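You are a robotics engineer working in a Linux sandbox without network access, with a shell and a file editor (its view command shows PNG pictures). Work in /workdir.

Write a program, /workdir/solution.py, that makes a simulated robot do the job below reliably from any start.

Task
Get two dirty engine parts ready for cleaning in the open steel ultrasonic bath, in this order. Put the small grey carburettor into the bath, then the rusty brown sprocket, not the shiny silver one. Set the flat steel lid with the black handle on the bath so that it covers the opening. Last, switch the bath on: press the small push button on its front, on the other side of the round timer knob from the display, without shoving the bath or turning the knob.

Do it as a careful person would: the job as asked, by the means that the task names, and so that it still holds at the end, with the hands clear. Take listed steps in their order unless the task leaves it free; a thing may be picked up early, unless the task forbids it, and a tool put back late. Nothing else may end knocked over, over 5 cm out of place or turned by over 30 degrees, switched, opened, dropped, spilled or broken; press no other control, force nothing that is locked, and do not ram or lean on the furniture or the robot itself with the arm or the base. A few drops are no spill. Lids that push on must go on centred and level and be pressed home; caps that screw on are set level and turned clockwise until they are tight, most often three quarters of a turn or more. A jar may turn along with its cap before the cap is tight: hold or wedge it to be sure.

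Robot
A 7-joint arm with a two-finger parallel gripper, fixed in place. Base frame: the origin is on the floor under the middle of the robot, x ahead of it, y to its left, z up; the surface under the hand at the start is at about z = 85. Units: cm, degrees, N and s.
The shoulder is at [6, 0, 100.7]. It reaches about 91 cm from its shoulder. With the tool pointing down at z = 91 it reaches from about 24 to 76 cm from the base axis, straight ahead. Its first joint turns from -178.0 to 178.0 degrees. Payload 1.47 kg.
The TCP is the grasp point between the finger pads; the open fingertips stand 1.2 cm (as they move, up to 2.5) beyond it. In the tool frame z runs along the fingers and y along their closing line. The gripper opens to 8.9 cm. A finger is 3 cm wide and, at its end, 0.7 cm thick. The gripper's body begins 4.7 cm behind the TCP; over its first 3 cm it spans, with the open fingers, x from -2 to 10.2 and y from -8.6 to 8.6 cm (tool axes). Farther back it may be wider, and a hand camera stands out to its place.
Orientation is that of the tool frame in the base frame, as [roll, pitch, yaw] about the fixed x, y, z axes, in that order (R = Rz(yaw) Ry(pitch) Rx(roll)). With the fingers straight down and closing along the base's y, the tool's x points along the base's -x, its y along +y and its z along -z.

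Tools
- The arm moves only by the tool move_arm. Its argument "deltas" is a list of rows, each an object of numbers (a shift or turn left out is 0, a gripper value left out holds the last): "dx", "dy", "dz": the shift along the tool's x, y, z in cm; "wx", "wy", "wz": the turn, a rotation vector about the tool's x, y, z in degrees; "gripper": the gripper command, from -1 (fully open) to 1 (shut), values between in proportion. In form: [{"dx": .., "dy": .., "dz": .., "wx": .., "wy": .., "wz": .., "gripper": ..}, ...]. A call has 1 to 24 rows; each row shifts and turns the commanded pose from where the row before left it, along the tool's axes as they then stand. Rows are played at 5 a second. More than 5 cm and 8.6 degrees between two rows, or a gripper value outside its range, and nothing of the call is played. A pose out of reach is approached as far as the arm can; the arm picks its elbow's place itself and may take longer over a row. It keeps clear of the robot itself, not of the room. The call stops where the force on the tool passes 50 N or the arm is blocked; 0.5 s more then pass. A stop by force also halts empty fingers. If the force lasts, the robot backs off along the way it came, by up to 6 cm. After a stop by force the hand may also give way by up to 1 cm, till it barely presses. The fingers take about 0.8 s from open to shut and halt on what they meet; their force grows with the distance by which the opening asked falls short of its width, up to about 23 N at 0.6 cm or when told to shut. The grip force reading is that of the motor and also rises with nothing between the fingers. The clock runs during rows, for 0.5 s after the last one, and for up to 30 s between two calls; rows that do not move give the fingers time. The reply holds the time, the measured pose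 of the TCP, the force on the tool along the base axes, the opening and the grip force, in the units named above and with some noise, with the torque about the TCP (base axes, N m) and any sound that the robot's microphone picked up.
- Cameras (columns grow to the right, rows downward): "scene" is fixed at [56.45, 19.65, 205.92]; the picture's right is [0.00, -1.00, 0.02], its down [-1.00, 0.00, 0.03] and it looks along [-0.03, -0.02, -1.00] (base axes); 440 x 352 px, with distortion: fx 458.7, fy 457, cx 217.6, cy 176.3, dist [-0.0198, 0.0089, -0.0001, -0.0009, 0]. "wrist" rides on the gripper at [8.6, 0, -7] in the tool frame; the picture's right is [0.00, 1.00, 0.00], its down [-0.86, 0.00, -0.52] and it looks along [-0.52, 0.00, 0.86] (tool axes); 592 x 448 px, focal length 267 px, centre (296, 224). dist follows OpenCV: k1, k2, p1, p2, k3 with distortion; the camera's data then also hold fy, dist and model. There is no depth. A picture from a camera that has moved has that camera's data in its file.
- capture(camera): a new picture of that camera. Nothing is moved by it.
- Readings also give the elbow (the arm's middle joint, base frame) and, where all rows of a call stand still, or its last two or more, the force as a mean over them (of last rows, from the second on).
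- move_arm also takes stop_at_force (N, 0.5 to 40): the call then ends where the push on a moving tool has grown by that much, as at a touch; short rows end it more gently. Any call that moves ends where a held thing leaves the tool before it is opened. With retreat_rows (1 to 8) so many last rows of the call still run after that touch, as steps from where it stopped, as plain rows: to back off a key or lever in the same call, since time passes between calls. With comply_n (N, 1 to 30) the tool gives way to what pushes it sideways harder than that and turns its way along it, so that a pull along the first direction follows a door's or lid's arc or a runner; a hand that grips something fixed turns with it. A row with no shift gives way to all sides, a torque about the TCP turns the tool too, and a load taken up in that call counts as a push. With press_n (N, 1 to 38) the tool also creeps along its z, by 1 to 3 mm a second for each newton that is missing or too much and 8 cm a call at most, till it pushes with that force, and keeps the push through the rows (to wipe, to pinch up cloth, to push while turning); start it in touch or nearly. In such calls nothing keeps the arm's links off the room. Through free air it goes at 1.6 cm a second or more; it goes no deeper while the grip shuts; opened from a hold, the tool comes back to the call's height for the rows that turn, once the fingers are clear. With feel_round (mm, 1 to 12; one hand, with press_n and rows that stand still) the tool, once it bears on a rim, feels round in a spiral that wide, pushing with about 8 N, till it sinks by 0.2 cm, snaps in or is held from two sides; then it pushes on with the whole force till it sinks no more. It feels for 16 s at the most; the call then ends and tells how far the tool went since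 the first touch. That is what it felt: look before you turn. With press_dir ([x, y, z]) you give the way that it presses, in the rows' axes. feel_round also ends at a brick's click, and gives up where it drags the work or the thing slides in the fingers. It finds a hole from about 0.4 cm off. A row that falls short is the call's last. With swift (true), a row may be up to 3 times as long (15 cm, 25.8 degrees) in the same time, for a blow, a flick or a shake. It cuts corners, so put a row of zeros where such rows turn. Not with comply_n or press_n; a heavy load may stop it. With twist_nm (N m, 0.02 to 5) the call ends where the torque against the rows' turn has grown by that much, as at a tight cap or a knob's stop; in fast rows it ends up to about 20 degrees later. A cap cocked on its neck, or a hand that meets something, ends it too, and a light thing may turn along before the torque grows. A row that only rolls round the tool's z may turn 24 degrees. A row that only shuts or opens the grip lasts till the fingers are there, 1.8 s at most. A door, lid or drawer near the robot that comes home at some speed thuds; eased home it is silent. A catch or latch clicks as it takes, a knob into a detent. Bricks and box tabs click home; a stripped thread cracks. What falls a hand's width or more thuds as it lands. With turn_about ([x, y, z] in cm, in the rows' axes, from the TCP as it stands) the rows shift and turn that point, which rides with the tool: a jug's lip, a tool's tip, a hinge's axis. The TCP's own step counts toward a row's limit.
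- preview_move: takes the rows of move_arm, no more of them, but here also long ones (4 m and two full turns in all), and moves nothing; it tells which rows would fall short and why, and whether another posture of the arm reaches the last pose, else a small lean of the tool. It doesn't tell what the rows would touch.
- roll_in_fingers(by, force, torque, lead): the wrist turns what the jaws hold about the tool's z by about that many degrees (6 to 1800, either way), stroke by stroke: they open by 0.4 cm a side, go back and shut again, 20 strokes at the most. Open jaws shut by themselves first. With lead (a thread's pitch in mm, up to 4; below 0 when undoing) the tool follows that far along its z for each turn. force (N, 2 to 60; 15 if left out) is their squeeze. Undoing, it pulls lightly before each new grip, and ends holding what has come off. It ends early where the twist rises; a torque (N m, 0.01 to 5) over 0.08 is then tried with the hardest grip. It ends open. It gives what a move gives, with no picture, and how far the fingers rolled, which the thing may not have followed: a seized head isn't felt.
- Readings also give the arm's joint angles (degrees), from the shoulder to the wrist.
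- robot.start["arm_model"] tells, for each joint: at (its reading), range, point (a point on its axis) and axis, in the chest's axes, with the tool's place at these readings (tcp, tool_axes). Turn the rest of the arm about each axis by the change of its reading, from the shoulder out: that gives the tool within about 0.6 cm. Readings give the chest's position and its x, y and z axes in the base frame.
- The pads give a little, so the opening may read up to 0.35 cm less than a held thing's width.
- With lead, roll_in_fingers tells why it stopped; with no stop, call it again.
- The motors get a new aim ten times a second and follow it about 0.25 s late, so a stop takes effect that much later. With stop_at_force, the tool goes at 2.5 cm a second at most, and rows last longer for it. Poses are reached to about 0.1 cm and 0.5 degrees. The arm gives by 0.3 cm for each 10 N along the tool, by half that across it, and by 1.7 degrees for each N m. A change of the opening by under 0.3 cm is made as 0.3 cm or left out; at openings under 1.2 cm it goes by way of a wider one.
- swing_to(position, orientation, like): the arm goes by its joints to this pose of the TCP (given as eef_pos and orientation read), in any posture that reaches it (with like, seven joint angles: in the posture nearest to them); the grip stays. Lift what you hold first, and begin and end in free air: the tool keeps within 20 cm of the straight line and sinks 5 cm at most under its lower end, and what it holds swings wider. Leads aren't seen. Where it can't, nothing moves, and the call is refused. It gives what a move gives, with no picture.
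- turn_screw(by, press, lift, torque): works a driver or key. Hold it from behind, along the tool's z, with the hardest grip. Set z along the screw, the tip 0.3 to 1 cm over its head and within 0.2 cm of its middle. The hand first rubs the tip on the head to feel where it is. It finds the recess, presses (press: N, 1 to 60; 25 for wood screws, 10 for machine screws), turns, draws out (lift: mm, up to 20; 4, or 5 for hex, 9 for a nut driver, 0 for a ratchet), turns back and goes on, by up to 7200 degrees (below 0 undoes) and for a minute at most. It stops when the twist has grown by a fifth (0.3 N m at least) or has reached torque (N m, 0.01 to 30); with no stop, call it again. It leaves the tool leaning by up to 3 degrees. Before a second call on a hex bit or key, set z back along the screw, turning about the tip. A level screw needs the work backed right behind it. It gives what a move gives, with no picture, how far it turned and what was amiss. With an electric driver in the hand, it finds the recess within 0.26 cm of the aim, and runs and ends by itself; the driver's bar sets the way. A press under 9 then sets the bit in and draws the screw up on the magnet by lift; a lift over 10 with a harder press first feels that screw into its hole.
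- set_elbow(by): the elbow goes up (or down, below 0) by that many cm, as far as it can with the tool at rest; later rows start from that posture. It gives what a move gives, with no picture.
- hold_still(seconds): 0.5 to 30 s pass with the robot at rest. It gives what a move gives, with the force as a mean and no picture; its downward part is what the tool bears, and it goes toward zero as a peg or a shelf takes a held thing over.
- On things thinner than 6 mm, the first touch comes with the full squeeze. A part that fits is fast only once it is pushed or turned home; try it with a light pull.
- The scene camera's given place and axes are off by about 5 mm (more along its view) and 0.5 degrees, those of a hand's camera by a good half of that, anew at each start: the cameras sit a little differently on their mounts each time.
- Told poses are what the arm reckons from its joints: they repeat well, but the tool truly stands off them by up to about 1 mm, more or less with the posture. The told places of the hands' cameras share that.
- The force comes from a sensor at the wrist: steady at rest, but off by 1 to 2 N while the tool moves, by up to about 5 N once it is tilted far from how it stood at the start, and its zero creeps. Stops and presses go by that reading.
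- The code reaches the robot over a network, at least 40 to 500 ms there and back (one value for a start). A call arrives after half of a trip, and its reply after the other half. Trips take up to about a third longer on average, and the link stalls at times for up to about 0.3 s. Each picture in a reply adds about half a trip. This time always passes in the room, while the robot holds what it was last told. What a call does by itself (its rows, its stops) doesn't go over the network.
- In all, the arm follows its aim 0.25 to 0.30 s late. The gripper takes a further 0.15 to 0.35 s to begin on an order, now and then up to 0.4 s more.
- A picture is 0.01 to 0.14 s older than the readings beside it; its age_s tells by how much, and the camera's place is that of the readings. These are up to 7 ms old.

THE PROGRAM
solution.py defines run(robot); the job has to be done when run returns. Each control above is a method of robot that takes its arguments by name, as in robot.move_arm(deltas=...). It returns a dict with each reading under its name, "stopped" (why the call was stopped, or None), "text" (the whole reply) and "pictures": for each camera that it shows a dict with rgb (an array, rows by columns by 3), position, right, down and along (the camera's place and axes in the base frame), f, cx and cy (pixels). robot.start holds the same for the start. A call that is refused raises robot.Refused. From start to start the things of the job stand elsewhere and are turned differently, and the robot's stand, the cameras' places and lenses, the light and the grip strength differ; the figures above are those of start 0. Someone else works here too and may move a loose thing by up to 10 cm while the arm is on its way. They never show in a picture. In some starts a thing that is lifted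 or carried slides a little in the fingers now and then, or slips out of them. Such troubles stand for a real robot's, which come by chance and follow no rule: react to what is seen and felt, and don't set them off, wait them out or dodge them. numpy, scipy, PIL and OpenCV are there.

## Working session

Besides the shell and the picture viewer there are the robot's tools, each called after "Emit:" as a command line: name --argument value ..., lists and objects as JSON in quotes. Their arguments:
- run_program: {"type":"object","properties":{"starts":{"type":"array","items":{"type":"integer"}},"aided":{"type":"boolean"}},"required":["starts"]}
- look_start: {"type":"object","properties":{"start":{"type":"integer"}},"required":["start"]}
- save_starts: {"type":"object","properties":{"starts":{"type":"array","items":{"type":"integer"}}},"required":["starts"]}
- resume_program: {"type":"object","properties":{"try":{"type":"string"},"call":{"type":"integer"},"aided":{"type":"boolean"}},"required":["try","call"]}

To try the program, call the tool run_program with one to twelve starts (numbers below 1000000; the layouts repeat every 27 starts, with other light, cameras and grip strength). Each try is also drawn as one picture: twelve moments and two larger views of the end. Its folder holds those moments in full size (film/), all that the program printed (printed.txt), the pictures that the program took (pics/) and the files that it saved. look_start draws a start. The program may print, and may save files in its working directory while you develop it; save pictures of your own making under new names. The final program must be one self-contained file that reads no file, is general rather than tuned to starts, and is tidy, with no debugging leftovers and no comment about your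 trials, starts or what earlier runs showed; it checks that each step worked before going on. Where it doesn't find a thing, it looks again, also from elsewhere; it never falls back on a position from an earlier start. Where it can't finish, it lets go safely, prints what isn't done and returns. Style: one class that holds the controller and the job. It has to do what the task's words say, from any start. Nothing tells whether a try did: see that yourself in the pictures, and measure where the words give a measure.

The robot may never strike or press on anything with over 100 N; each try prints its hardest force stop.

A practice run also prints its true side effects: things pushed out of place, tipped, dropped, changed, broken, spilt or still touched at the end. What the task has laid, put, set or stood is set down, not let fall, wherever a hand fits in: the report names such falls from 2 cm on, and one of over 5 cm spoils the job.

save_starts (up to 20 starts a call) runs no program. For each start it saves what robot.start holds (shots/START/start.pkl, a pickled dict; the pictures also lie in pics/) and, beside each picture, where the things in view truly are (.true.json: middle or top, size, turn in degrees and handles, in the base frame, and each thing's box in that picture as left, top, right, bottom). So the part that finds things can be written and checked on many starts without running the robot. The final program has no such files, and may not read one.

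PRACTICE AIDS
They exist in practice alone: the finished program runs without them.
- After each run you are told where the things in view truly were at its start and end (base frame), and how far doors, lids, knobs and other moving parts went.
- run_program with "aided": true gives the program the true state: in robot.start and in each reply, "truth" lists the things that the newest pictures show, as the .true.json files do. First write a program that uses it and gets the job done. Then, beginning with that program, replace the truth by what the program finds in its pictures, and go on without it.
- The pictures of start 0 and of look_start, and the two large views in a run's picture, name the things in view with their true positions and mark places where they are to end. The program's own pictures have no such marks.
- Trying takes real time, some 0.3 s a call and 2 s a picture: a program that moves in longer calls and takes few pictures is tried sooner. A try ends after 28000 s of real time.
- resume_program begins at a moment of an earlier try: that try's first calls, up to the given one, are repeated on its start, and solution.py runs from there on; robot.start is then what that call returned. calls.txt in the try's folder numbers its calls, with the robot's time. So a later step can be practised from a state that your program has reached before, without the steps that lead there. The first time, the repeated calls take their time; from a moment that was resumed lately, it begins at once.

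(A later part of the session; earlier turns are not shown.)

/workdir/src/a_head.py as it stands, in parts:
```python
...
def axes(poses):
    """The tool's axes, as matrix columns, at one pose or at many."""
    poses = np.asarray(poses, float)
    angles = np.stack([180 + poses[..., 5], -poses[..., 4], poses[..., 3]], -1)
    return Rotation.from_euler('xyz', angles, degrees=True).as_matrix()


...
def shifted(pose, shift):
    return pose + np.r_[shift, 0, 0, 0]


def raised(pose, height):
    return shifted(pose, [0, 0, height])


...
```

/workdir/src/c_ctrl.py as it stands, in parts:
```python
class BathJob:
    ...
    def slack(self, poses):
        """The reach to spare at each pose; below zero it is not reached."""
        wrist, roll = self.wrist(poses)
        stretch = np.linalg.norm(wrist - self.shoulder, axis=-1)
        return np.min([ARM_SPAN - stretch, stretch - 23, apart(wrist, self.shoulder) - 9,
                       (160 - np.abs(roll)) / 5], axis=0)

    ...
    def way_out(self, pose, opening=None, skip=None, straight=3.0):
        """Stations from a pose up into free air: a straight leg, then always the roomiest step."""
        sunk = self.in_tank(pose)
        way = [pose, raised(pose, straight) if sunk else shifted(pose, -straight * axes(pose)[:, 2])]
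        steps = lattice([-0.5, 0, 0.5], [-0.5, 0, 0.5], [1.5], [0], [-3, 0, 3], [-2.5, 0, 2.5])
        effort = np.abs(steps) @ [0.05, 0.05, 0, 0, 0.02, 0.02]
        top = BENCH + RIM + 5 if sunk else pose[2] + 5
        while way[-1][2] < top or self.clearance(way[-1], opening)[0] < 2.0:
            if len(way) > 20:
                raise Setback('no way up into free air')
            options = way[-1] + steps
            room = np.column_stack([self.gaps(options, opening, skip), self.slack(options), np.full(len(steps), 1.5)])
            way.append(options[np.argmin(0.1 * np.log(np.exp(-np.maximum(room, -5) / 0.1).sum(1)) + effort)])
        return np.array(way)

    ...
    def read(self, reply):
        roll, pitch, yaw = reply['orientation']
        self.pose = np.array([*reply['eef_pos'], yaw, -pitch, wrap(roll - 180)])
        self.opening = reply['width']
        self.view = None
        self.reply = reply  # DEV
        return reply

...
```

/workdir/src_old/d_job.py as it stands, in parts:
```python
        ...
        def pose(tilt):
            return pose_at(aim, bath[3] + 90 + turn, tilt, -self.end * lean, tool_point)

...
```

```bash
cd /workdir && cat src/d_eyes.py src/e_job.py
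```

```text
    # ----------------------------------------------------------------- eyes

    def look(self):
        """What the hand camera sees from here."""
        if self.view is None:
            picture = self.robot.capture(camera='wrist')['pictures']['wrist']
            self.keep(picture)  # DEV
            self.view = undistorted(picture)
        return without(remounted(self.view, self.mount), tool_place(self.pose), hand_parts(self.opening))

    def keep(self, picture):  # DEV
        import pickle, sys  # DEV
        self.n = getattr(self, 'n', 0) + 1  # DEV
        tag = sys._getframe(2).f_code.co_name + '_' + sys._getframe(3).f_code.co_name  # DEV
        pickle.dump((dict(picture), self.pose, self.opening, dict(mount=self.mount, places={k: tuple(v) for k, v in self.places.items()})), open(f'p{self.n:02d}_{tag}.pkl', 'wb'))  # DEV
        self.log('pic', self.n, tag)  # DEV
    # DEV
    def overview(self, picture):
        """A picture of the scene camera, without the hand."""
        return without(undistorted(picture), tool_place(self.pose), [lattice([-6, 11], [-9, 9], [-16, 2])])

    def look_pose(self, point, distance, side=0.0):
        """A free pose from which the hand camera looks down on a point, turned to one side if asked."""
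        farther, pitch, turn = lattice([0, 5, 10], [20, 30, 10, 40, 0, 50], [0, 30, -30]).T
        poses = pose_at(point, self.bearing(point) + side + turn, pitch - 20 * (side != 0), 0, EYE)
        poses[:, :3] -= axes(poses) @ [-0.4, 0, 0.92] * (distance + farther)[:, None]
        free = (self.slack(poses) > 0.5) & (self.clearance(poses, FULL_OPENING) > 2.5)
        return poses[np.argmax(free)] if free.any() else None

    def look_from(self, pose):
        self.travel(pose)
        self.set_opening(FULL_OPENING)
        return self.look()

    def unhidden(self, view, level):
        """A view without what the bath hides of a level."""
        if 'bath' in self.places and level < BENCH + RIM:
            return without(view, self.places['bath'], CORNERS['bath'])
        return view

    def spot(self, name, view):
        """Likely places of a thing in a view, within reach and out of the tank, the likeliest first."""
        if name == 'bath':
            found = spot_outlines(view, [RIM_EDGES], BENCH)
        else:
            search = (functools.partial(spot_blobs, name) if name in BLOBS else
                      lambda seen, level: spot_outlines(seen, [PLATE_EDGES, HANDLE_EDGES], level))
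            found = search(self.unhidden(view, BENCH), BENCH)
            if 'bath' in self.places:
                found += [(score, place) for score, place in search(view, BENCH + RIM)
                          if np.all(np.abs(to_own(self.places['bath'], place.origin)[:2]) < np.add(RIM_HALF, 0.5))
                          and (name == 'lid' or self.level_under(place.origin) != BENCH + TANK_FLOOR)]
        found.sort(key=lambda sighting: -sighting[0])
        self.log('spot', name, [(round(float(s), 2), p.origin.round(1).tolist()) for s, p in found[:4]])  # DEV
        return [place for _, place in found if 20 < apart(place.origin, self.shoulder) < 88]

    def clues(self, name):
        """Points where a thing may be: where it was, then what shows from ever more sides."""
        if name in self.places:
            yield self.places.pop(name).origin
        if name in self.hints:
            yield self.hints.pop(name)
        ahead = self.bearing(self.places['bath'].origin) if 'bath' in self.places else 0.0
        bearings = np.unique(np.clip(ahead + np.array([-55, -20, 20, 55]), -75, 75))
        for bearing, pitch in itertools.product(sorted(bearings, key=lambda angle: abs(angle - ahead)), [32, 8]):
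            view = self.look_from(pose_at(self.shoulder + 44 * along(bearing) + [0, 0, 20], bearing, pitch))
            yield from (place.origin for place in self.spot(name, view)[:2])
        view = self.overview(self.robot.capture(camera='scene')['pictures']['scene'])
        yield from (place.origin for place in self.spot(name, view)[:3])

    def find(self, name):
        """Look for a thing until its place has been measured from near by."""
        measure = {'bath': self.measure_bath, 'lid': self.measure_lid}.get(name, functools.partial(self.measure_part, name))
        tried = []
        for point in self.clues(name):
            if sum(apart(point, other) < 3 for other in tried) < 2:
                tried.append(point)
                guess = self.close_in(name, point)
                place = guess and measure(guess)
                if place:
                    self.log('FOUND', name, place.origin, yaw_of(place), tilt_of(place))  # DEV
                    self.places[name] = place
                    return
        raise Setback(f'the {name} is not to be seen')

    def close_in(self, name, point):
        """Look down on a point, then on what is spotted near it, until that stands in mid-view."""
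        for _ in range(3):
            if name == 'bath':
                pose = self.look_pose([*(point - 2 * along(self.bearing(point)))[:2], BENCH + RIM], 24)
            else:
                level = BENCH + RIM if self.level_under(point) > BENCH + 2 else BENCH
                pose = self.look_pose([*point[:2], level + 2], 27 if level == BENCH else 22)
            if pose is None:
                return None
            near = [place for place in self.spot(name, self.look_from(pose)) if apart(place.origin, point) < 20]
            if not near or apart(near[0].origin, point) < 4:
                return near[0] if near else None
            point = near[0].origin
        return None

    def measure_bath(self, guess):
        """Fit the bath, with its front toward the robot, and with it the hand camera's mounting."""
        if to_own(guess, self.shoulder)[1] > 0:
            guess = upright(guess.origin, yaw_of(guess) + 180)
        view = self.look()
        bath, error = fit_bath(view, guess, to_base(tool_place(self.pose), finger_edges(self.opening)))
        share = edge_share(remounted(view, error), bath, RIM_EDGES)
        self.log('bath', share, error)  # DEV
        if share < 0.7:
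            return None
        self.mount = self.mount + error
        self.lookout = self.pose, self.look()
        return bath

    def measure_lid(self, guess):
        view = self.unhidden(self.look(), guess.origin[2])
        lid = fit_lid(view, guess, [0, 1, 5])
        shares = [edge_share(view, lid, edges, 0.25) for edges in (PLATE_EDGES, HANDLE_EDGES)]
        self.log('lid', np.array(shares))  # DEV
        return lid if min(shares) > 0.3 and sum(shares) > 0.9 else None

    def measure_part(self, name, guess):
        """Fit a small part to its silhouettes; the carburettor needs them from several sides."""
        level = BENCH + RIM if guess.origin[2] > BENCH + RIM - 1 else self.level_under([*guess.origin[:2], 0])
        level = BENCH if level == BENCH + TANK_FLOOR else level
        guess = rested(name, guess, level)
        cuts = [cut_out(name, self.unhidden(self.look(), level), guess.origin)]
        if name == 'sprocket':
            score, place = fit_masks(name, guess, cuts, level, [0, 1])
        else:
            score, place = fit_carburettor(guess, cuts, level)
            for side in (70, -70):
                pose = self.look_pose(guess.origin, 26, side)
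                if score > 0.65 and pose is not None and (len(cuts) < 2 or score < 0.86 or tilt_of(place) > 1):
                    self.log('part', name, score, place.origin, tilt_of(place))  # DEV
                    cuts.append(cut_out(name, self.unhidden(self.look_from(pose), level), guess.origin))
                    score, place = fit_carburettor(guess, cuts, level)
        self.log('part', name, score, place.origin, tilt_of(place))  # DEV
        return place if score > 0.74 else None

    def check_bath(self):
        """Go over the bath, note any small shift of it, and give the view."""
        view = self.look_from(self.lookout[0])
        bath = fit_bath(view, self.places['bath'])[0]
        if edge_share(view, bath, RIM_EDGES) > 0.8:
            self.places['bath'] = bath
        return view

    def find_in_tank(self, name):
        """Tell whether a part has come into the tank during this step, and note its place."""
        view = news_in_tank(self.check_bath(), self.lookout[1], self.places['bath'])
        floor = BENCH + TANK_FLOOR
        found = [(score, place) for score, place in spot_blobs(name, view, floor) if self.in_tank(place.origin)]
        self.log('tank', name, [(round(float(s), 2), p.origin.round(1).tolist()) for s, p in found])  # DEV
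        if not found:
            return False
        guess = max(found, key=lambda sighting: sighting[0])[1]
        cuts = [cut_out(name, view, guess.origin)]
        fit = fit_masks(name, guess, cuts, floor, [0, 1]) if name == 'sprocket' else fit_carburettor(guess, cuts, floor)
        self.log('IN TANK', name, fit[0], fit[1].origin, to_own(self.places['bath'], fit[1].origin), tilt_of(fit[1]))  # DEV
        self.places[name] = fit[1]
        return True

    def confirm(self, name):
        """Check with a fresh look that a thing still is where it was measured."""
        place = self.places[name]
        if self.in_tank(place.origin):
            return
        view = self.unhidden(self.look(), place.origin[2] + 1)
        if name == 'lid':
            score = max(edge_share(view, place, edges, 0.6) for edges in (PLATE_EDGES, HANDLE_EDGES))
        else:
            score = overlap(name, place, [cut_out(name, view, place.origin)])
        self.log('confirm', name, score)  # DEV
        if score < 0.55:
            raise Setback(f'the {name} is no longer where it was')

    # --------------------------------------------------------------- grasps

    def far_end(self):
        """The sign of the bath's own x at the end that is farther from the robot."""
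        return 1.0 if to_own(self.places['bath'], self.shoulder)[0] < 0 else -1.0

    def least_tilt(self, poses, tilts):
        """Of poses with ever more tilt, the tilt of the first that the arm reaches."""
        reached = self.slack(poses) > 0.3
        if not reached.any():
            raise Setback('the bath is out of reach')
        return tilts[np.argmax(reached)]

    def carburettor_grasps(self, place):
        """Pinches near its centre of mass, high and narrow, with about the pitch that the tank asks for."""
        bath, end, tilts = self.places['bath'], self.far_end(), np.arange(12.0, 48)
        inside = to_base(bath, [6 * end, -1.2, TANK_FLOOR + 6])
        least = self.least_tilt(pose_at(inside, yaw_of(bath) + 90, tilts, -6 * end, (0, 0, 2.4)), tilts)
        bulk = to_base(place, BULK)
        body = to_base(place, np.vstack(PARTS['carburettor'])) - bulk
        sunk = self.in_tank(bulk)
        turns = [-24, -12, 0, 12, 24] if sunk else range(0, 360, 15)
        for turn, extra, lean in itertools.product(turns, [0, 6, 14, -6, -12], [0, -8, 8] if sunk else [0]):
            angles = yaw_of(bath) + 90 + turn, least + extra, lean
            frame = axes([0, 0, 0, *angles])
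            x, y, z, width = pinches(body @ frame).T
            tips = np.column_stack([x, y, z]) @ frame.T
            height = tips[:, 2] - body[:, 2].min()
            lever = np.linalg.norm((tips - frame[:, 2])[:, :2], axis=1)
            merit = (np.minimum(height, 4.5) - 0.6 * np.maximum(height - 4.5, 0) - 2 * lever - 0.8 * width
                     - max(0.1 * extra, -0.3 * extra) - 1.5 * abs(frame[:, 1] @ place.frame[:, 0]) * (tilt_of(place) < 10))
            merit[(height < 1.2) | (width > 5.2)] = -np.inf
            for index in np.argsort(-merit)[:12:4]:
                if np.isfinite(merit[index]):
                    pose = pose_at(bulk + tips[index], *angles, (0, 0, fingertip(width[index])))
                    yield Grasp(3 * merit[index], pose, width[index], width[index] + 1.9)

    def sprocket_grasps(self, place):
        """Across its teeth, as upright as the room allows, from a little above what it lies on."""
        width, bath = 2 * SPROCKET_RADIUS, self.places['bath']
        if self.in_tank(place.origin):
            choices = itertools.product(yaw_of(bath) + 90 + np.arange(-8, 9, 4), [19, 21, 24], [0.6, 0.2, -0.3, -0.8, -1.3])
        else:
            choices = itertools.product(self.bearing(place.origin) + np.arange(-150, 151, 15), [0, 6, 12, 18, 24, 30], [0.7])
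        for heading, pitch, overhang in choices:
            corner = place.origin - overhang * along(heading) + [0, 0, 0.9]
            pose = pose_at(corner, heading, pitch, 0, (-1.55, 0, fingertip(width + 1.7)))
            yield Grasp(3 * overhang - 0.8 * pitch - abs(wrap(heading - self.bearing(corner))) / 60, pose, width, width + 1.7)

    def lid_grasps(self, place):
        """By the handle's middle, leaning about it as far as the arm must to reach over the bath."""
        bath, tilts = self.places['bath'], np.arange(10.0, 45)
        pinch = (0, 0, fingertip(HANDLE_WIDTH) - 1.0)
        over = to_base(bath, [0, 0, RIM + HANDLE + 2.5])
        least = self.least_tilt(pose_at(over, yaw_of(bath), 0, tilts, pinch), tilts)
        for side, sign, extra in itertools.product([0, 180], [1, -1], [0, 4, 8]):
            frame = place.frame @ axes([0, 0, 0, side, 0, sign * (least + extra)])
            yield Grasp(-0.2 * extra, pose_at(to_base(place, [0, 0, HANDLE]), *angles_of(frame), pinch), HANDLE_WIDTH, 3.0)

    def best_grasp(self, name):
        """The best grasp that the arm reaches with room round the hand, if there is one."""
        place = self.places[name]
        offers = {'carburettor': self.carburettor_grasps, 'sprocket': self.sprocket_grasps, 'lid': self.lid_grasps}
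        sunk = self.in_tank(place.origin)
        best, best_score = None, -np.inf
        for grasp in sorted(offers[name](place), key=lambda grasp: -grasp.merit):
            if grasp.merit + 9 < best_score:
                break
            back = [0, 0, 3] if sunk else -4 * axes(grasp.pose)[:, 2]
            poses = np.array([grasp.pose, shifted(grasp.pose, back)])
            slack, gap = self.slack(poses).min(), self.clearance(poses, grasp.opening, skip=name).min()
            score = grasp.merit + min(slack, 3) + 3 * min(gap, 2)
            if slack > 0.1 and gap > (0.05 if sunk else 0.35) and score > best_score:
                best, best_score = grasp, score
        self.log('grasp', name, best, best_score)  # DEV
        return best

    def take(self, name):
        """Take a thing that has just been measured, and lift it into free air."""
        grasp = self.best_grasp(name)
        if grasp is None:
            raise Setback(f'there is no way to grasp the {name}')
        way = self.way_out(grasp.pose, grasp.opening, skip=name, straight=4.0)
        self.set_opening(grasp.opening)
        self.travel(way[-1])
        self.exit = way
        self.confirm(name)
        if self.feel(*way[-2::-1], force=4, step=0.45):
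            raise Setback(f'the fingers met something on their way to the {name}')
        self.confirm(name)
        if name == 'sprocket':
            if not self.feel(raised(grasp.pose, -2.0), force=2.5, step=0.12):
                raise Setback('the fingers did not find what the sprocket lies on')
            self.go(raised(self.pose, fingertip(grasp.width) - fingertip(grasp.opening)))
        try:
            self.grip(name, grasp.width)
        except Setback:
            self.set_opening(grasp.opening)
            raise
        self.exit = self.way_out(self.pose, straight=2.0)
        self.leave()

    # -------------------------------------------------------------- the job

    def berth(self):
        """The pose in the tank that brings the held part nearest to the floor, level and with room round it.

        The carburettor goes to the far end, which leaves the rest of the floor to the sprocket.
        """
        bath, held = self.places['bath'], self.held
        liking = self.far_end() * (1.5 if held.name == 'carburettor' else -0.1)
        options = []
        for turn, pitch, lean in lattice([0, -12, 12], np.arange(12, 34, 1.5), [0, -8, 8]):
            angles = yaw_of(bath) + 90 + turn, pitch, lean
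            frame = axes([0, 0, 0, *angles])
            load = held.outline @ frame.T @ bath.frame
            low, high = -np.array(TANK_HALF) + 0.15 - load.min(0)[:2], np.array(TANK_HALF) - 0.15 - load.max(0)[:2]
            x, y, lift = lattice(np.linspace(low[0], high[0], 21), np.linspace(low[1], high[1], 5), np.arange(0.5, 4.6, 0.2)).T
            poses = pose_at(to_base(bath, np.column_stack([x, y, TANK_FLOOR + lift - load[:, 2].min()])), *angles)
            tilt = tilt_of(Place(0, frame @ axes(held.pose).T @ spin(0)))
            cost = 6 * lift + 0.2 * tilt + 0.03 * abs(turn) + 0.3 * y * (held.name == 'carburettor') - liking * x
            options.append(np.column_stack([cost, poses])[self.slack(poses) > 0.15])
        options = np.vstack(options)
        options = options[np.argsort(options[:, 0])]
        best, best_cost = None, np.inf
        for batch in np.array_split(options, 1 + len(options) // 300):
            if not len(batch) or batch[0, 0] > best_cost:
                break
            gap = self.clearance(batch[:, 1:], held.width + 1.0)
            cost = np.where(gap > 0.03, batch[:, 0] + 8 * np.maximum(0.45 - gap, 0), np.inf)
            if cost.min() < best_cost:
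                best, best_cost = batch[np.argmin(cost), 1:], cost.min()
        if best is None:
            raise Setback(f'there is no room in the tank for the {held.name}')
        return best

    def load_extent(self, pose):
        """The held part's lowest and highest own coordinates in the bath's frame, at a pose."""
        load = to_own(self.places['bath'], to_base(tool_place(pose), self.held.outline))
        return load.min(0), load.max(0)

    def set_in_tank(self):
        """Lower the held part until it meets the tank's floor, and let go."""
        berth = self.berth()
        back = self.places['bath'].frame[:, 1]
        way = self.way_out(berth, straight=1.0)
        self.log('berth', berth, to_own(self.places['bath'], berth[:3]), self.load_extent(berth), self.clearance(way), self.slack(way))  # DEV
        self.travel(way[-1])
        self.exit = way
        halt = min(3, len(way) - 1)
        if self.feel(*way[:halt - 1:-1], force=4, step=0.5):
            raise Setback(f'the {self.held.name} or the hand met the bath')
        if TANK_HALF[1] - self.load_extent(berth)[1][1] < 0.3:      # so near the back wall, go by touch
            edge = max(self.held.outline, key=lambda point: back @ axes(berth) @ point)
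            beside = pose_at(to_base(tool_place(berth), edge) + [0, 0, 3], *berth[3:] + [0, 4, 0], edge)
            touched = self.feel(shifted(beside, -0.5 * back), shifted(beside, 0.7 * back), force=2, step=0.12)
            error = ((self.pose - beside)[:3] @ back - 0.15) * touched
            self.log('wall', touched, error)  # DEV
            berth, way = shifted(berth, error * back), [shifted(berth, error * back)]
            self.go(shifted(beside, error * back), step=0.3)
        floor = raised(berth, TANK_FLOOR - self.load_extent(berth)[0][2])
        self.feel(*way[halt - 1::-1], raised(floor, -0.8), force=3, step=0.15)
        self.log('down', self.pose - floor)  # DEV
        if self.pose[2] - floor[2] > min(berth[2] - floor[2] + 1.8, 4.2):
            raise Setback(f'the {self.held.name} did not get down into the tank')
        self.release()

    def load(self, name):
        """Put a part into the bath. One that has fallen in is taken up again and set down, if it can be."""
        if not self.find_in_tank(name):
            self.find(name)
        elif self.retakes < 3 and self.best_grasp(name):
            self.retakes += 1
        else:
            print(f'The {name} is in the bath, but it fell in and could not be taken up again.')
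            return
        self.take(name)
        self.set_in_tank()
        if not self.find_in_tank(name):
            raise Setback(f'the {name} is not in the tank')

    def cover(self):
        """Set the lid on the bath and check that it overlaps the opening all round."""
        self.check_bath()
        self.find('lid')
        self.take('lid')
        bath, held = self.places['bath'], self.held
        frames = [spin(yaw_of(bath) + side) @ held.place.frame.T for side in (0, 180)]
        seat = max((pose_at(to_base(bath, [0, 0, RIM]), *angles_of(frame), held.place.origin) for frame in frames),
                   key=self.slack)
        self.travel(raised(seat, 2.5))
        self.exit = np.array([seat, raised(seat, 2.5)])
        touched = self.feel(raised(seat, -1.5), force=3.5, step=0.15)
        self.log('seat', touched, self.pose - seat)  # DEV
        if not touched:
            raise Setback('the lid did not meet the rim')
        self.release()
        self.check_bath()
        seen = [place for place in self.spot('lid', self.look()) if place.origin[2] > BENCH + RIM - 1]
        lid = self.measure_lid(seen[0]) if seen else None
        if lid is None:
            raise Setback('the lid does not show on the bath')
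        self.places['lid'] = lid
        self.log('LID ON', to_own(bath, lid.origin), wrap(yaw_of(lid) - yaw_of(bath), 180))  # DEV
        if np.any(np.abs(to_own(lid, to_base(bath, rectangle(TANK_HALF, RIM)))[:, :2]) > np.subtract(LID_HALF, 1.0)):
            raise Setback('the lid does not cover the opening well')

    def switch_on(self):
        """Press the button with the shut fingers, unless the lamp over it is lit, and check that it is."""
        bath = self.places['bath']
        inward = bath.frame[:, 1]

        def pressing(button, short):
            pose = pose_at(to_base(bath, button), yaw_of(bath), 0, 48, (0, -0.7, fingertip(0)))
            return shifted(pose, -short * inward + [0, 0, max(0, 0.65 * (short - 1))])

        for x in (9.5, 5.0, 0.0, -6.0):
            button = find_button(self.look_from(pressing([x, -RIM_HALF[1], BUTTON_HEIGHT], 7.5)), bath)
            if button is not None:
                break
        else:
            raise Setback('the button is not to be seen')
        self.log('button', button)  # DEV
        way = np.array([pressing(button, short) for short in (1, 7)])
        self.travel(way[1])
        if lamp_is_lit(self.look(), bath, button):
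            return
        self.set_opening(0)
        self.exit = way
        if self.feel(way[0], force=4, step=0.45):
            raise Setback('the fingers met something before the button')
        depths = np.r_[np.linspace(0, 1.9, 23), 1.3, 0.7]
        self.play(np.array([shifted(self.pose, depth * inward) for depth in depths]), stop_at_force=6, retreat_rows=2)
        self.leave()
        if not lamp_is_lit(self.look(), bath, button):
            raise Setback('the lamp has not come on')

    def survey(self):
        """Note roughly where the things are, and bring the arm into its working posture."""
        view = self.overview(self.robot.start['pictures']['scene'])
        for name in ('bath', 'lid', 'carburettor', 'sprocket'):
            for place in self.spot(name, view)[:1]:
                self.places[name] = place
        for limit in (60, 30, 0):
            bearing = np.clip(self.bearing(self.pose), -limit, limit)
            try:
                return self.swing(pose_at(self.shoulder + 36 * along(bearing) + [0, 0, 26], bearing))
            except self.robot.Refused:
                continue

    def recover(self):
        """Get back into free air with empty fingers; what they hold goes back to where it was taken."""
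        self.leave()
        if self.held:
            way = self.way_out(self.held.pose, straight=2.0)
            self.travel(way[-1])
            self.exit = way
            self.feel(*way[-2::-1], raised(way[0], -1.0), force=3, step=0.3)
            self.release()

    def attempt(self, step, *arguments, tries=7):
        """Try a step until it has worked; give the last setback if it never does."""
        trouble = None
        for _ in range(tries):
            try:
                self.recover()
                step(*arguments)
                return None
            except (Setback, self.robot.Refused) as setback:
                trouble = setback
                self.log('SETBACK', setback)  # DEV
                print(self.reply['time_s'], setback)  # DEV
        return trouble

    def withdraw(self):
        """Take the open hand clear of everything."""
        bearing = np.clip(self.bearing(self.pose), -60, 60)
        self.travel(pose_at(self.shoulder + 40 * along(bearing) + [0, 0, 18], bearing))
        self.set_opening(FULL_OPENING)

    def run(self):
        steps = [('put the carburettor into the bath', self.load, 'carburettor'),
                 ('put the sprocket into the bath', self.load, 'sprocket'),
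                 ('set the lid on the bath', self.cover),
                 ('switch the bath on', self.switch_on)]
        self.survey()
        for index, (_, step, *arguments) in enumerate(steps):
            trouble = self.attempt(self.find, 'bath', tries=2) if step != self.switch_on else None
            trouble = trouble or self.attempt(step, *arguments)
            if trouble:
                print(f'Not done, as {trouble}:', '; '.join(task for task, *_ in steps[index:]))
                break
        self.attempt(self.withdraw, tries=3)


def run(robot):
    BathJob(robot).run()
```

```bash
cd /workdir && cat src/b_vision.py; cat dev/mock.py; cat build.sh
```

```text
# ---------------------------------------------------------------- pictures

GRID = np.arange(-96, 96, 0.5)      # the cells of a plan, along x and along y
# For the small parts: the height of the middle, the radius of the core and of a ring round it.
BLOBS = {'carburettor': (3.85, 2.8, 5.5, 7.5), 'sprocket': (SPROCKET_TOP, 2.6, 3.8, 5.5)}


def undistorted(picture):
    matrix = np.array([[picture['f'], 0, picture['cx'] - 0.5],
                       [0, picture.get('fy', picture['f']), picture['cy'] - 0.5], [0, 0, 1]])
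    lens = np.array(picture.get('dist', np.zeros(5)), float)
    rgb = cv2.undistort(np.ascontiguousarray(picture['rgb']), matrix, lens)
    clear = np.zeros(rgb.shape[:2], np.uint8)
    clear[3:-3, 3:-3] = 1
    frame = np.column_stack([picture['right'], picture['down'], picture['along']])
    return View(rgb, clear, Place(np.array(picture['position'], float), frame), matrix)


def remounted(view, error):
    """The view of a camera that stands off its told place by an error along its own axes."""
    return view._replace(eye=Place(to_base(view.eye, error), view.eye.frame))


def project(view, points):
    own = to_own(view.eye, points) @ view.matrix.T
    return own[..., :2] / np.maximum(own[..., 2:], 0.1)


def sample(image, pixels):
    pixels = np.asarray(pixels, np.float32)
    return cv2.remap(image, pixels[..., 0], pixels[..., 1], cv2.INTER_LINEAR)


def silhouette(view, place, parts):
    mask = np.zeros(view.clear.shape, np.uint8)
    for part in parts:
        pixels = project(view, to_base(place, part))
        cv2.fillConvexPoly(mask, cv2.convexHull((8 * pixels).astype(np.int32)), 1, shift=3)
    return mask


def without(view, place, parts):
    """A view with some parts masked out."""
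    return view._replace(clear=view.clear & ~silhouette(view, place, parts))


def closeup(view, point, half=7.0, size=112):
    """A square cut-out round a point of the room."""
    pixel = project(view, point)
    scale = size / 2 / half / scale_at(view, point)
    warp = np.array([[scale, 0, size / 2 - scale * pixel[0]], [0, scale, size / 2 - scale * pixel[1]], [0, 0, 1]])
    rgb, clear = (cv2.warpAffine(image, warp[:2], (size, size)) for image in (view.rgb, view.clear))
    return View(rgb, clear, view.eye, warp @ view.matrix)


def plan(view, image, z):
    """An image redrawn as a plan of the level z, and where that level is in sight."""
    points = np.dstack([*np.meshgrid(GRID, GRID), np.full((len(GRID), len(GRID)), z)])
    pixels = project(view, points)
    return sample(image, pixels), sample(view.clear, pixels) * (to_own(view.eye, points)[..., 2] > 1)


def peaks(score, least):
    """The local maxima of a plan, as (row, column)."""
    return np.argwhere((score >= cv2.dilate(score, np.ones((15, 15)))) & (score > least))


def ramp(value, low, high):
    return np.clip((value - low) / (high - low), 0, 1).astype(np.float32)


def steeliness(view):
    """A grey picture in which steel is brighter than the yellow bench."""
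    return cv2.GaussianBlur(view.rgb.astype(np.float32) @ np.float32([0.15, 0.15, 0.7]), (0, 0), 0.8)


def yellow(view):
    red, green, blue = np.moveaxis(view.rgb.astype(np.float32), 2, 0)
    return (blue < 0.65 * green) & (red > 0.9 * green) & (red < 1.5 * green) & (view.clear > 0)


def likeness(name, view):
    """How much each pixel has the colour of a small part, from 0 to 1, judged against the bench's.

    Where no bench shows, as in the tank, whatever is dark counts.
    """
    colours = cv2.GaussianBlur(view.rgb.astype(np.float32), (0, 0), 0.7) + 10
    red, green, blue = np.moveaxis(colours, 2, 0)
    bench = yellow(view)
    if bench.mean() < 0.005:
        return ramp(green / np.median(green[view.clear > 0]), 0.85, 0.6)
    ground = np.median(colours[bench], axis=0)
    if name == 'sprocket':
        slope = np.log(ground[0] / ground[1]) / max(0.4, np.log(ground[1] / ground[2]))
        rust = np.log(red / green) - slope * np.abs(np.log(green / blue))
        return ramp(rust, 0.1, 0.25) * ramp(green / red, 0.35, 0.45)
    top = colours.max(2)
    return (ramp(top / ground[0], 0.95, 0.65) * ramp(blue / top, 0.45, 0.65)
            * ramp(red / top, 0.65, 0.8) * ramp(green / top, 0.68, 0.8))


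def spot_blobs(name, view, level):
    """Where a small part may lie on a level, as (score, place): its colour within, the bench round it."""
    height, core, near, far = BLOBS[name]
    layers = np.dstack([likeness(name, view), yellow(view), np.log(view.rgb.max(2) + 10.0)])
    layers, seen = plan(view, cv2.GaussianBlur(layers.astype(np.float32), (0, 0), 0.6), level + height)
    like, bench, brightness = cv2.split(layers)
    if name == 'carburettor':      # unlike a shadow it has sharp contrasts, glints among them
        like *= ramp(cv2.morphologyEx(brightness, cv2.MORPH_GRADIENT, np.ones((5, 5))), 0.2, 0.4)
    like = cv2.morphologyEx(like, cv2.MORPH_CLOSE, np.ones((5, 5)))

    def mean(image, region, needed):
        kernel = np.float32(region / region.sum())
        cover = cv2.filter2D(np.float32(seen), -1, kernel)
        return cv2.filter2D(image * seen, -1, kernel) / np.where(cover > needed, cover, np.nan)

    radius = np.hypot(*np.mgrid[-16:17, -16:17]) / 2
    ring = (radius >= near) & (radius <= far)
    score = (mean(like, radius <= core, 0.6) - 1.5 * mean(like, ring, 0.1)) * (1 + mean(bench, ring, 0.1)) / 2
    score = np.nan_to_num(score).astype(np.float32)
    return [(score[row, column], rested(name, upright([GRID[column], GRID[row], 0], 0), level))
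            for row, column in peaks(score, 0.15)]


def spot_outlines(view, outlines, level):
    """Where a thing may stand on a level, as (score, place), by how well all its outlines show."""
    yaws = np.arange(0, 180, 4)
    scores = np.ones((len(yaws), len(GRID), len(GRID)), np.float32)
    for outline in outlines:
        grey, seen = plan(view, steeliness(view), level + outline[0, 0, 2])
        slopes = np.array(np.gradient(cv2.GaussianBlur(grey, (0, 0), 0.8)))[::-1]
        slopes *= cv2.erode(seen, np.ones((7, 7))) / (np.linalg.norm(slopes, axis=0) + 6)
        for yaw, score in zip(yaws, scores):
            pieces = outline @ spin(yaw).T
            lefts = np.cross([0, 0, 1], pieces[:, 1] - pieces[:, 0])
            lefts /= np.linalg.norm(lefts, axis=1, keepdims=True) * len(pieces)
            columns, rows = np.round(2 * pieces.mean(1)[:, :2] + 34).astype(int).T
            kernels = np.zeros((69, 69, 3), np.float32)
            np.add.at(kernels, (rows, columns), lefts)
            shown = sum(cv2.filter2D(slopes[axis], -1, kernels[..., axis].copy()) for axis in (0, 1))
            score *= np.maximum(shown, 0) ** (1 / len(outlines))
    best = scores.max(0)
    return [(best[row, column], upright([GRID[column], GRID[row], level], yaws[scores[:, row, column].argmax()]))
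            for row, column in peaks(best, 0.25)]


def find_edges(view, pieces, reach):
    """Near each piece in sight, the strongest step up in brightness toward its left.

    Gives the numbers of the pieces that have one, with the steps' pixels and normals.
    """
    ends = project(view, pieces)
    normals = np.diff(ends, axis=1)[:, 0, ::-1] * [1, -1]
    normals /= np.linalg.norm(normals, axis=1, keepdims=True) + 1e-9
    lines = ends.mean(1)[:, None] + np.arange(-reach, reach + 0.01, 0.25)[:, None] * normals[:, None]
    grey = steeliness(view)
    steps = sample(grey, lines + normals[:, None]) - sample(grey, lines - normals[:, None])
    found = np.flatnonzero((steps.max(1) > 8) & (sample(view.clear, lines).min(1) > 0))
    return found, lines[found, steps.argmax(1)[found]], normals[found]


def misses(view, pieces, edges):
    """By how many pixels the pieces miss the edges found for them."""
    found, pixels, normals = edges
    return np.sum((project(view, pieces[found].mean(1)) - pixels) * normals, axis=1)


def fit_edges(scenery, count, scale):
    """Fit `count` numbers so that the (view, pieces) pairs made of them meet the pictures' edges."""
    change = np.zeros(count)
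    for reach in np.maximum(2.0, scale * np.array([2.0, 1.2, 0.6, 0.3])):
        found = [find_edges(*pair, reach) for pair in scenery(change)]

        def errors(trial):
            return np.concatenate([misses(*pair, edges) for pair, edges in zip(scenery(trial), found)] + [trial / 3])

        change = least_squares(errors, change, loss='cauchy', f_scale=reach / 3).x
    return change


def scale_at(view, point):
    """Pixels for each cm, at a point of the room."""
    return view.matrix[0, 0] / to_own(view.eye, point)[2]


def edge_share(view, place, outline, tolerance=0.15):
    """The share of an outline's pieces in sight that lie on an edge of the picture."""
    pieces = to_base(place, outline)
    reach = max(1.0, tolerance * scale_at(view, pieces.mean((0, 1))))
    met = np.abs(misses(view, pieces, find_edges(view, pieces, 2.5 * reach))) < reach
    return met.sum() / max(sample(view.clear, project(view, pieces)).min(1).sum(), len(pieces) / 4)


def cut_out(name, view, point):
    """A close-up of a small part, and the mask that tells it from its surroundings."""
    cut = closeup(view, point)
    like = likeness(name, view)
    like = closeup(view._replace(rgb=like), point).rgb
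    size = len(like)
    radius = np.hypot(*(np.mgrid[:size, :size] - size / 2 + 0.5)) / size * 14
    outside = (radius > 6) | (cut.clear == 0)
    guess = (like > 0.5) & (radius < BLOBS[name][2]) | (radius < 1.4)
    labels = np.where(outside, cv2.GC_BGD, np.where(guess, cv2.GC_PR_FGD, cv2.GC_PR_BGD)).astype(np.uint8)
    if np.count_nonzero(labels & 1) < 50 or cut.clear.mean() < 0.15:
        return cut, np.zeros_like(labels)
    rgb = np.where(cut.clear[..., None], cut.rgb, np.median(cut.rgb[~guess & (cut.clear > 0)], axis=0))
    cv2.grabCut(rgb.astype(np.uint8), labels, None, None, None, 3, cv2.GC_INIT_WITH_MASK)
    mask = cv2.morphologyEx(labels & 1, cv2.MORPH_OPEN, np.ones((3, 3)))
    shapes = cv2.findContours(mask, cv2.RETR_EXTERNAL, cv2.CHAIN_APPROX_SIMPLE)[0]
    shapes = [shape for shape in shapes if cv2.contourArea(shape) > 0.15 * mask.sum()]
    mask = cv2.drawContours(np.zeros_like(mask), shapes, -1, 1, cv2.FILLED)
    return cut, cv2.dilate(mask, cv2.getStructuringElement(cv2.MORPH_CROSS, (3, 3))) & cut.clear


def overlap(name, place, cuts):
    """How well a part at a place fills the masks of its close-ups, from 0 to 1."""
    drawn = np.array([silhouette(cut, place, CORNERS[name]) & cut.clear for cut, _ in cuts])
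    masks = np.array([mask for _, mask in cuts])
    return np.count_nonzero(drawn & masks) / max(np.count_nonzero(drawn | masks), 1)


def fit_masks(name, place, cuts, level, free, sizes=(1, 0.5, 0.25, 0.12)):
    """Shift and turn a part on a level, along the free ones of its six ways, to the best overlap."""
    moves = np.diag([0.6, 0.6, 0.6, 12, 12, 12])[free]
    best = overlap(name, place, cuts)
    for size in sizes:
        former = -1
        while best > former:
            former = best
            for move in np.vstack([moves, -moves]):
                trial = rested(name, nudged(place, size * move), level)
                score = overlap(name, trial, cuts)
                if score > best:
                    best, place = score, trial
    return best, place


def fit_carburettor(guess, cuts, level):
    """The carburettor's best place, as (overlap, place): standing, unless it clearly lies at rest."""
    name = 'carburettor'
    middle = to_base(fit_masks(name, guess, cuts, level, [0, 1], [1])[1], BULK)

    def at_rest(place):
        return to_base(place, BULK)[2] < level + 4.0

    def best_of(frames, count, free):
        places = filter(at_rest, (rested(name, Place(middle - frame @ BULK, frame), level) for frame in frames))
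        places = sorted(places, key=lambda place: -overlap(name, place, cuts))[:count]
        rough = sorted((fit_masks(name, place, cuts, level, free, [1]) for place in places), key=lambda fit: -fit[0])
        fine = [fit_masks(name, place, cuts, level, free) for _, place in rough[:1 + count // 6]]
        return max(fine, key=lambda fit: fit[0] * at_rest(fit[1]))

    standing = best_of([spin(yaw) for yaw in range(0, 360, 15)], 6, [0, 1, 5])
    if standing[0] > 0.9:
        return standing
    lying = best_of(Rotation.random(4000, random_state=0).as_matrix(), 72, [0, 1, 3, 4, 5])
    return lying if lying[0] > standing[0] + 0.04 / len(cuts) + 0.01 and tilt_of(lying[1]) > 35 else standing


def fit_bath(view, bath, fingers=None):
    """Fit the bath to its rim. With the fingers' edges given, also the camera's mounting error."""
    def state(change):
        return nudged(bath, np.r_[change[:2], 0, 0, 0, change[2]]), change[3:] * (fingers is not None)

    def scenery(change):
        place, error = state(change)
        seen = remounted(view, error)
        pairs = [(seen, to_base(place, RIM_EDGES))]
        return pairs if fingers is None else pairs + [(seen._replace(clear=np.ones_like(view.clear)), fingers)]

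    return state(fit_edges(scenery, 6, scale_at(view, to_base(bath, [0, 0, RIM]))))


def fit_lid(view, lid, free):
    """Fit the lid to its plate and its handle, along the free ones of its six ways to move."""
    pieces = np.vstack([PLATE_EDGES, HANDLE_EDGES])

    def place(change):
        return nudged(lid, change @ np.eye(6)[free])

    return place(fit_edges(lambda change: [(view, to_base(place(change), pieces))],
                           len(free), scale_at(view, lid.origin) / 2))


def news_in_tank(view, former, bath):
    """The tank's opening alone, divided by an earlier view from the same pose: only what is new is dark."""
    ratio = (view.rgb + 8.0) / (cv2.blur(former.rgb, (3, 3)) + 8.0)
    opening = silhouette(view, bath, [rectangle(np.subtract(TANK_HALF, 0.15), RIM)]) & view.clear
    ratio /= np.median(ratio[opening > 0], axis=0)
    return view._replace(rgb=np.clip(200 * ratio, 0, 220).astype(np.uint8), clear=opening)


def panel_picture(view, bath, depth):
    """A plane before the bath's front, seen head-on: its colours, and the own x and z of its pixels."""
    x, z = np.meshgrid(np.arange(-12.5, 12.5, 0.1), np.arange(1.4, 6, 0.1))
    pixels = project(view, to_base(bath, np.dstack([x, np.full_like(x, -RIM_HALF[1] - depth), z])))
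    rgb = sample(view.rgb, pixels).astype(np.float32)
    rgb[sample(view.clear, pixels) == 0] = np.median(rgb, axis=(0, 1))
    return rgb, x, z


def find_button(view, bath):
    """The button's middle in the bath's frame: beyond the dark knob, away from the green display."""
    rgb, x, _ = panel_picture(view, bath, 0)
    digits = rgb[..., 1] > 1.5 * np.maximum(rgb[..., 0], 0.8 * rgb[..., 2]) + 20
    if digits.sum() < 50:
        return None
    display = np.median(x[digits])
    rgb, x, _ = panel_picture(view, bath, 0.75)
    dark = np.float32((rgb.max(2) < 0.55 * np.median(rgb.max(2))) & (np.abs(x - display) > 5.5))
    disc = np.float32(np.hypot(*np.mgrid[-16:17, -16:17]) <= 16)
    cover = cv2.filter2D(dark, -1, disc / disc.sum(), borderType=cv2.BORDER_CONSTANT)
    if cover.max() < 0.45:
        return None
    knob = x[cover > 0.95 * cover.max()].mean()
    return np.array([knob + KNOB_TO_BUTTON * np.sign(knob - display), -RIM_HALF[1] - 0.4, BUTTON_HEIGHT])


def lamp_is_lit(view, bath, button):
    """Whether the pilot lamp over the button shines, far brighter in green than the panel round it."""
    rgb, x, z = panel_picture(view, bath, 0)
    green = rgb[..., 1][(np.abs(x - button[0]) < 1.2) & (np.abs(z - button[2] - 1.5) < 0.6)]
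    return green.max() > np.median(green) + 0.45 * (255 - np.median(green)) + 5


import sys,json,pickle,time,os,numpy as np
os.environ['OMP_NUM_THREADS']='1'
sys.path.insert(0,'/workdir'); sys.path.insert(0,'/workdir/dev'); os.chdir('/tmp')
import solution as S
from solution import *
from data import shots
from scipy.spatial.transform import Rotation as Rot
DOWNS=[(-.2,-.97,.14),(-.19,.93,.3),(-.13,.99,-.1),(.91,0,-.42),(.93,0,.37),(.7,.3,.65),(-1,0,0),(-.8,0,-.6),(-.85,.31,-.42)]
class R:
    class Refused(Exception): pass
    def __init__(s,n,mode):
        _,s.start,_,T=next(shots(rng=[n])); rng=np.random.default_rng(n+1000*mode)
        s.true={k:(upright([*t['centre'][:2],85],t['yaw']+90*(k=='bath')*0) if k=='bath' else rested(k,upright([*t['centre'][:2],0],t['yaw']),85)) for k,t in T.items()}
        if to_own(s.true['bath'],[6,0,100])[1]>0: s.true['bath']=upright(s.true['bath'].origin,yaw_of(s.true['bath'])+180)
        b=s.true['bath']
        if mode in(1,2,4):
            d=np.array(DOWNS[rng.integers(len(DOWNS))],float); d/=np.linalg.norm(d)
            fr=spin(rng.uniform(0,360))@Rot.align_vectors([[0,0,-1]],[d])[0].as_matrix()
            o=s.true['carburettor'].origin if mode==1 else to_base(b,[rng.uniform(-6,6),rng.uniform(-1.5,1.5),0]) if mode==2 else to_base(b,[rng.uniform(-12,12),-rng.uniform(14,19),0])
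            s.true['carburettor']=rested('carburettor',Place(o,fr),91 if mode==2 else 85)
        if mode==3: s.true['sprocket']=upright(to_base(b,[rng.uniform(-10,10),-7.4,18]),0)
        if mode==5: s.true['sprocket']=upright(to_base(b,[rng.uniform(-12,12),-rng.uniform(12,17),0]),0)
        s.p=np.array(s.start['eef_pos']); s.R=Rot.from_euler('xyz',s.start['orientation'],degrees=True).as_matrix(); s.w=8.9; s.t=0
    def rep(s,stopped=None):
        return {'eef_pos':s.p.tolist(),'orientation':Rot.from_matrix(s.R).as_euler('xyz',degrees=True).tolist(),'width':s.w,'wrist_force':[0,0,0],'joint angles':[0]*7,'gripper_force':0,'stopped':stopped,'time_s':s.t,'text':''}
    def swing_to(s,position,orientation,like):
        s.p=np.array(position); s.R=Rot.from_euler('xyz',orientation,degrees=True).as_matrix(); return s.rep()
    def move_arm(s,deltas,stop_at_force=None,retreat_rows=0):
        assert 1<=len(deltas)<=24
        j=s.job
        for r in deltas:
            s.t+=.2
            if 'gripper' in r:
                s.w=j.gw or (1-r['gripper'])/2*8.9; continue
            d=np.array([r['dx'],r['dy'],r['dz']]); w=np.array([r['wx'],r['wy'],r['wz']])
            assert np.linalg.norm(d)<=5 and np.linalg.norm(w)<=8.6,(d,w)
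            s.p=s.p+s.R@d; s.R=s.R@Rot.from_rotvec(w,degrees=True).as_matrix()
            j.read(s.rep())
            if j.slack(j.pose)<-.05: j.lines.append('SLACK%.2f'%j.slack(j.pose))
            if stop_at_force:
                low=to_base(tool_place(j.pose),hand_outline(round(s.w,1)))[:,2].min()
                keep=j.places; j.places={'bath':keep['bath']}; c=j.clearance(j.pose)[0]; j.places=keep
                if low<85 or c<0: return s.rep('force')
        return s.rep()
class J(S.BathJob):
    gw=None
    def look(s): return None
    def overview(s,p): return None
    def spot(s,name,view): return [s.places.get(name) or s.robot.true[name]]
    def grip(s,name,width):
        s.gw=width
        try: super().grip(name,width)
        finally: s.gw=None
    def release(s):
        n=s.held.name; super().release(); s.robot.true[n]=s.places[n]
    def measure_bath(s,g): s.lookout=s.pose,None; return s.robot.true['bath']
    def measure_lid(s,g): return s.robot.true['lid']
    def measure_part(s,n,g):
        if n=='carburettor':
            p=s.look_pose(g.origin,26,70)
            if p is None: s.lines.append('noside')
            else: s.look_from(p)
        return s.robot.true[n]
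    def check_bath(s): s.look_from(s.lookout[0])
    def confirm(s,n): pass
    def find_in_tank(s,n):
        s.check_bath()
        if s.in_tank(s.robot.true[n].origin): s.places[n]=s.robot.true[n]; return True
    def log(s,*a):
        if a[0]=='SETBACK': s.lines.append(str(a[1]))
        if a[0]=='grasp' and a[2]: s.lines.append('g%s w%.1f p%.0f h%.1f'%(a[1][0],a[2].width,a[2].pose[4]+abs(a[2].pose[5]),a[2].pose[2]-fingertip(a[2].width)-s.level_under(s.places[a[1]].origin)))
        if a[0]=='berth':
            lo,hi=a[3]; s.lines.append('x%.1f y%.1f p%.0f l%.0f c%.2f/%.2f n%d'%(*(lo+hi)[:2]/2,a[1][4],a[1][5],a[4][0],a[4][1:].min(),len(a[4])))
        if a[0]=='down': s.lines.append('fall%.1f'%a[1][2])
lit=[0]
S.find_button=lambda v,b: np.array([9.5,-9.2,2.6])
def lamp(*a): lit[0]+=1; return lit[0]%2==0
S.lamp_is_lit=lamp
def one(a):
    n,mode=a; cv2.setNumThreads(1)
    r=R(n,mode); t=time.time(); j=J(r); j.lines=[]; r.job=j; j.run()
    return '%d %.0fs %.0f '%(n,time.time()-t,r.t)+'|'.join(dict.fromkeys(j.lines))
if __name__=='__main__':
    from multiprocessing import Pool
    mode=int(sys.argv[1])
    with Pool(2) as p:
        for l in p.imap(one,[(int(n),mode) for n in (sys.argv[2:] or range(27))]): print(l[:260])
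cd /workdir; cat src/a_head.py src/b_vision.py src/c_ctrl.py src/d_eyes.py src/e_job.py > solution.py
if [ "$1" = final ]; then sed -i '/# DEV$/d' solution.py; fi
```

```bash
cd /workdir && python - <<'E'
import re
p='src/c_ctrl.py'; s=open(p).read()
s=s.replace("""        way = [pose, raised(pose, straight) if sunk else shifted(pose, -straight * axes(pose)[:, 2])]
""","""        way = [pose, raised(pose, straight) if sunk else shifted(pose, -straight * axes(pose)[:, 2])]
        while sunk and self.slack(way[1]) < 0.1 and way[1][4] < pose[4] + straight:
            way[1][4] += 0.5
""")
open(p,'w').write(s)
E
sh build.sh; export OPENBLAS_NUM_THREADS=1; time python dev/mock.py 0 | cut -c1-200
```

```text
0 4s 109 gc w2.9 p12 h4.6|x-5.3 y-1.0 p12 l8 c0.50/1.16 n8|fall-0.1|gs w6.1 p0 h0.4|x2.3 y1.4 p12 l0 c0.36/0.68 n11|fall0.2|gl w0.9 p14 h1.1
1 3s 106 gc w2.8 p12 h4.6|x-5.2 y-0.9 p12 l8 c0.50/1.09 n8|fall-0.1|gs w6.1 p0 h0.4|x2.3 y1.4 p12 l0 c0.36/0.68 n11|fall0.2|gl w0.9 p18 h1.1
2 3s 114 gc w2.8 p12 h4.6|x-5.2 y-0.9 p12 l8 c0.50/1.09 n8|fall-0.1|gs w6.1 p0 h0.4|x2.3 y1.4 p12 l0 c0.36/0.62 n11|fall0.2|gl w0.9 p20 h1.1
3 4s 114 gc w2.9 p12 h4.9|x-6.5 y-0.9 p12 l8 c0.50/0.87 n8|fall-0.1|gs w6.1 p0 h0.4|x2.3 y1.4 p12 l0 c0.35/0.62 n11|fall0.2|gl w0.9 p20 h1.1
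4 3s 107 gc w2.8 p12 h4.6|x4.4 y-0.9 p12 l0 c0.50/0.98 n8|fall-0.1|gs w6.1 p0 h0.4|x-1.5 y2.9 p12 l-8 c0.04/-0.02 n11|fall0.1|gl w0.9 p15 h1.1
5 4s 121 gc w2.8 p16 h4.9|x-6.5 y-0.9 p18 l8 c0.50/0.88 n8|fall-0.1|gs w6.1 p0 h0.4|x0.8 y3.0 p21 l8 c0.14/0.15 n11|gl w0.9 p26 h1.0
6 3s 112 gc w2.9 p16 h4.4|x-6.6 y0.0 p20 l8 c0.36/0.89 n8|fall-0.1|gs w6.1 p0 h0.4|x2.3 y3.0 p21 l0 c0.15/0.15 n11|gl w0.9 p26 h1.0
7 3s 105 gc w2.8 p12 h4.6|x-6.8 y-0.9 p15 l8 c0.49/0.91 n8|fall-0.1|gs w6.1 p0 h0.4|x2.3 y1.4 p12 l0 c0.36/0.68 n11|fall0.2|gl w0.9 p17 h1.1
8 3s 115 gc w2.8 p12 h4.6|x-6.7 y-0.9 p15 l8 c0.50/0.90 n8|fall-0.1|gs w6.1 p0 h0.4|x2.3 y1.4 p12 l0 c0.36/0.67 n11|fall0.2|gl w0.9 p14 h1.1
9 3s 105 gc w2.9 p12 h4.6|x-5.3 y-1.0 p12 l8 c0.50/1.16 n8|fall-0.1|gs w6.1 p0 h0.4|x2.3 y1.4 p12 l0 c0.36/0.67 n11|fall0.2|gl w0.9 p18 h1.1
10 3s 103 gc w2.8 p12 h4.6|x-6.8 y-0.9 p15 l8 c0.49/0.91 n8|fall-0.1|gs w6.1 p0 h0.4|x2.3 y1.4 p12 l0 c0.36/0.67 n11|fall0.2|gl w0.9 p14 h1.1
11 5s 107 gc w2.8 p18 h4.6|x-6.6 y0.0 p21 l8 c0.50/0.88 n8|fall-0.1|gs w6.1 p0 h0.4|x2.3 y3.1 p24 l0 c0.06/0.14 n10|fall1.2|gl w0.9 p28 h1.0
12 3s 107 gc w2.9 p12 h4.6|x-5.3 y-1.0 p12 l8 c0.50/1.16 n8|fall-0.1|gs w6.1 p0 h0.4|x2.3 y1.4 p12 l0 c0.35/0.62 n11|fall0.2|gl w0.9 p20 h1.1
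13 3s 106 gc w2.8 p12 h4.6|x-5.2 y-1.0 p12 l8 c0.50/1.10 n8|fall-0.1|gs w6.1 p0 h0.4|x2.3 y1.4 p12 l0 c0.35/0.68 n11|fall0.2|gl w0.9 p18 h1.1
14 4s 106 gc w2.8 p18 h6.2|x5.6 y-0.8 p18 l0 c0.50/0.99 n8|fall-0.1|gs w6.1 p0 h0.4|x-1.5 y2.9 p15 l-8 c0.15/0.15 n11|gl w0.9 p21 h1.1
15 5s 109 gc w2.9 p18 h4.4|x-6.1 y-0.0 p21 l8 c0.50/1.15 n8|fall-0.1|gs w6.1 p0 h0.4|x2.3 y3.1 p24 l0 c0.06/0.14 n10|fall1.2|gl w0.9 p28 h1.0
16 4s 107 gc w3.0 p22 h4.4|x-6.1 y-0.0 p21 l8 c0.49/1.11 n8|fall-0.1|gs w6.1 p0 h0.4|x1.5 y3.0 p22 l8 c0.07/0.14 n10|fall0.7|gl w0.9 p27 h1.0
17 3s 120 gc w2.8 p12 h4.6|x-5.2 y-1.0 p12 l8 c0.50/1.14 n8|fall-0.1|gs w6.1 p0 h0.4|x2.3 y1.4 p12 l0 c0.35/0.68 n11|fall0.2|gl w0.9 p18 h1.1
18 4s 109 gc w2.9 p12 h4.6|x5.8 y-0.9 p12 l-8 c0.50/1.04 n8|fall-0.1|gs w6.1 p0 h0.4|x-2.3 y2.9 p16 l0 c0.15/0.15 n11|gl w0.9 p20 h1.1
19 3s 106 gc w2.9 p12 h4.9|x-6.5 y-0.9 p12 l8 c0.50/0.87 n8|fall-0.1|gs w6.1 p0 h0.4|x2.3 y1.4 p12 l0 c0.36/0.68 n11|fall0.2|gl w0.9 p18 h1.1
20 4s 111 gc w2.8 p12 h4.6|x-5.2 y-0.9 p12 l8 c0.50/1.09 n8|fall-0.1|gs w6.1 p0 h0.4|x2.3 y1.4 p12 l0 c0.36/0.62 n11|fall0.2|gl w0.9 p20 h1.1
21 3s 112 gc w2.9 p12 h4.9|x-6.5 y-0.9 p12 l8 c0.50/0.87 n8|fall-0.1|gs w6.1 p0 h0.4|x2.3 y1.4 p12 l0 c0.36/0.68 n11|fall0.2|gl w0.9 p20 h1.1
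22 3s 115 gc w2.9 p12 h4.6|x-5.3 y-1.0 p12 l8 c0.50/1.18 n8|fall-0.1|gs w6.1 p0 h0.4|x2.3 y1.4 p14 l0 c0.17/0.42 n11|gl w0.9 p22 h1.0
23 4s 118 gc w2.9 p12 h4.6|x5.8 y-0.9 p12 l-8 c0.50/1.04 n8|fall-0.1|gs w6.1 p0 h0.4|x-2.3 y1.4 p12 l0 c0.15/0.55 n11|fall0.2|gl w0.9 p20 h1.1
24 4s 111 gc w2.8 p14 h4.4|x-5.3 y-1.1 p15 l8 c0.50/1.22 n8|fall-0.1|gs w6.1 p0 h0.4|x1.5 y3.0 p18 l8 c0.15/0.14 n11|gl w0.9 p24 h1.0
25 3s 107 gc w2.8 p12 h4.6|x-5.1 y-0.9 p12 l8 c0.50/1.05 n8|fall-0.1|gs w6.1 p0 h0.4|x2.3 y1.4 p12 l0 c0.34/0.61 n11|fall0.2|gl w0.9 p20 h1.1
26 3s 115 gc w2.8 p15 h4.4|x-5.3 y-1.1 p15 l8 c0.50/1.23 n8|fall-0.1|gs w6.1 p0 h0.4|x1.5 y2.9 p15 l8 c0.15/0.15 n11|gl w0.9 p24 h1.0
real	0m48.336s
user	1m31.156s
sys	0m0.887s
```

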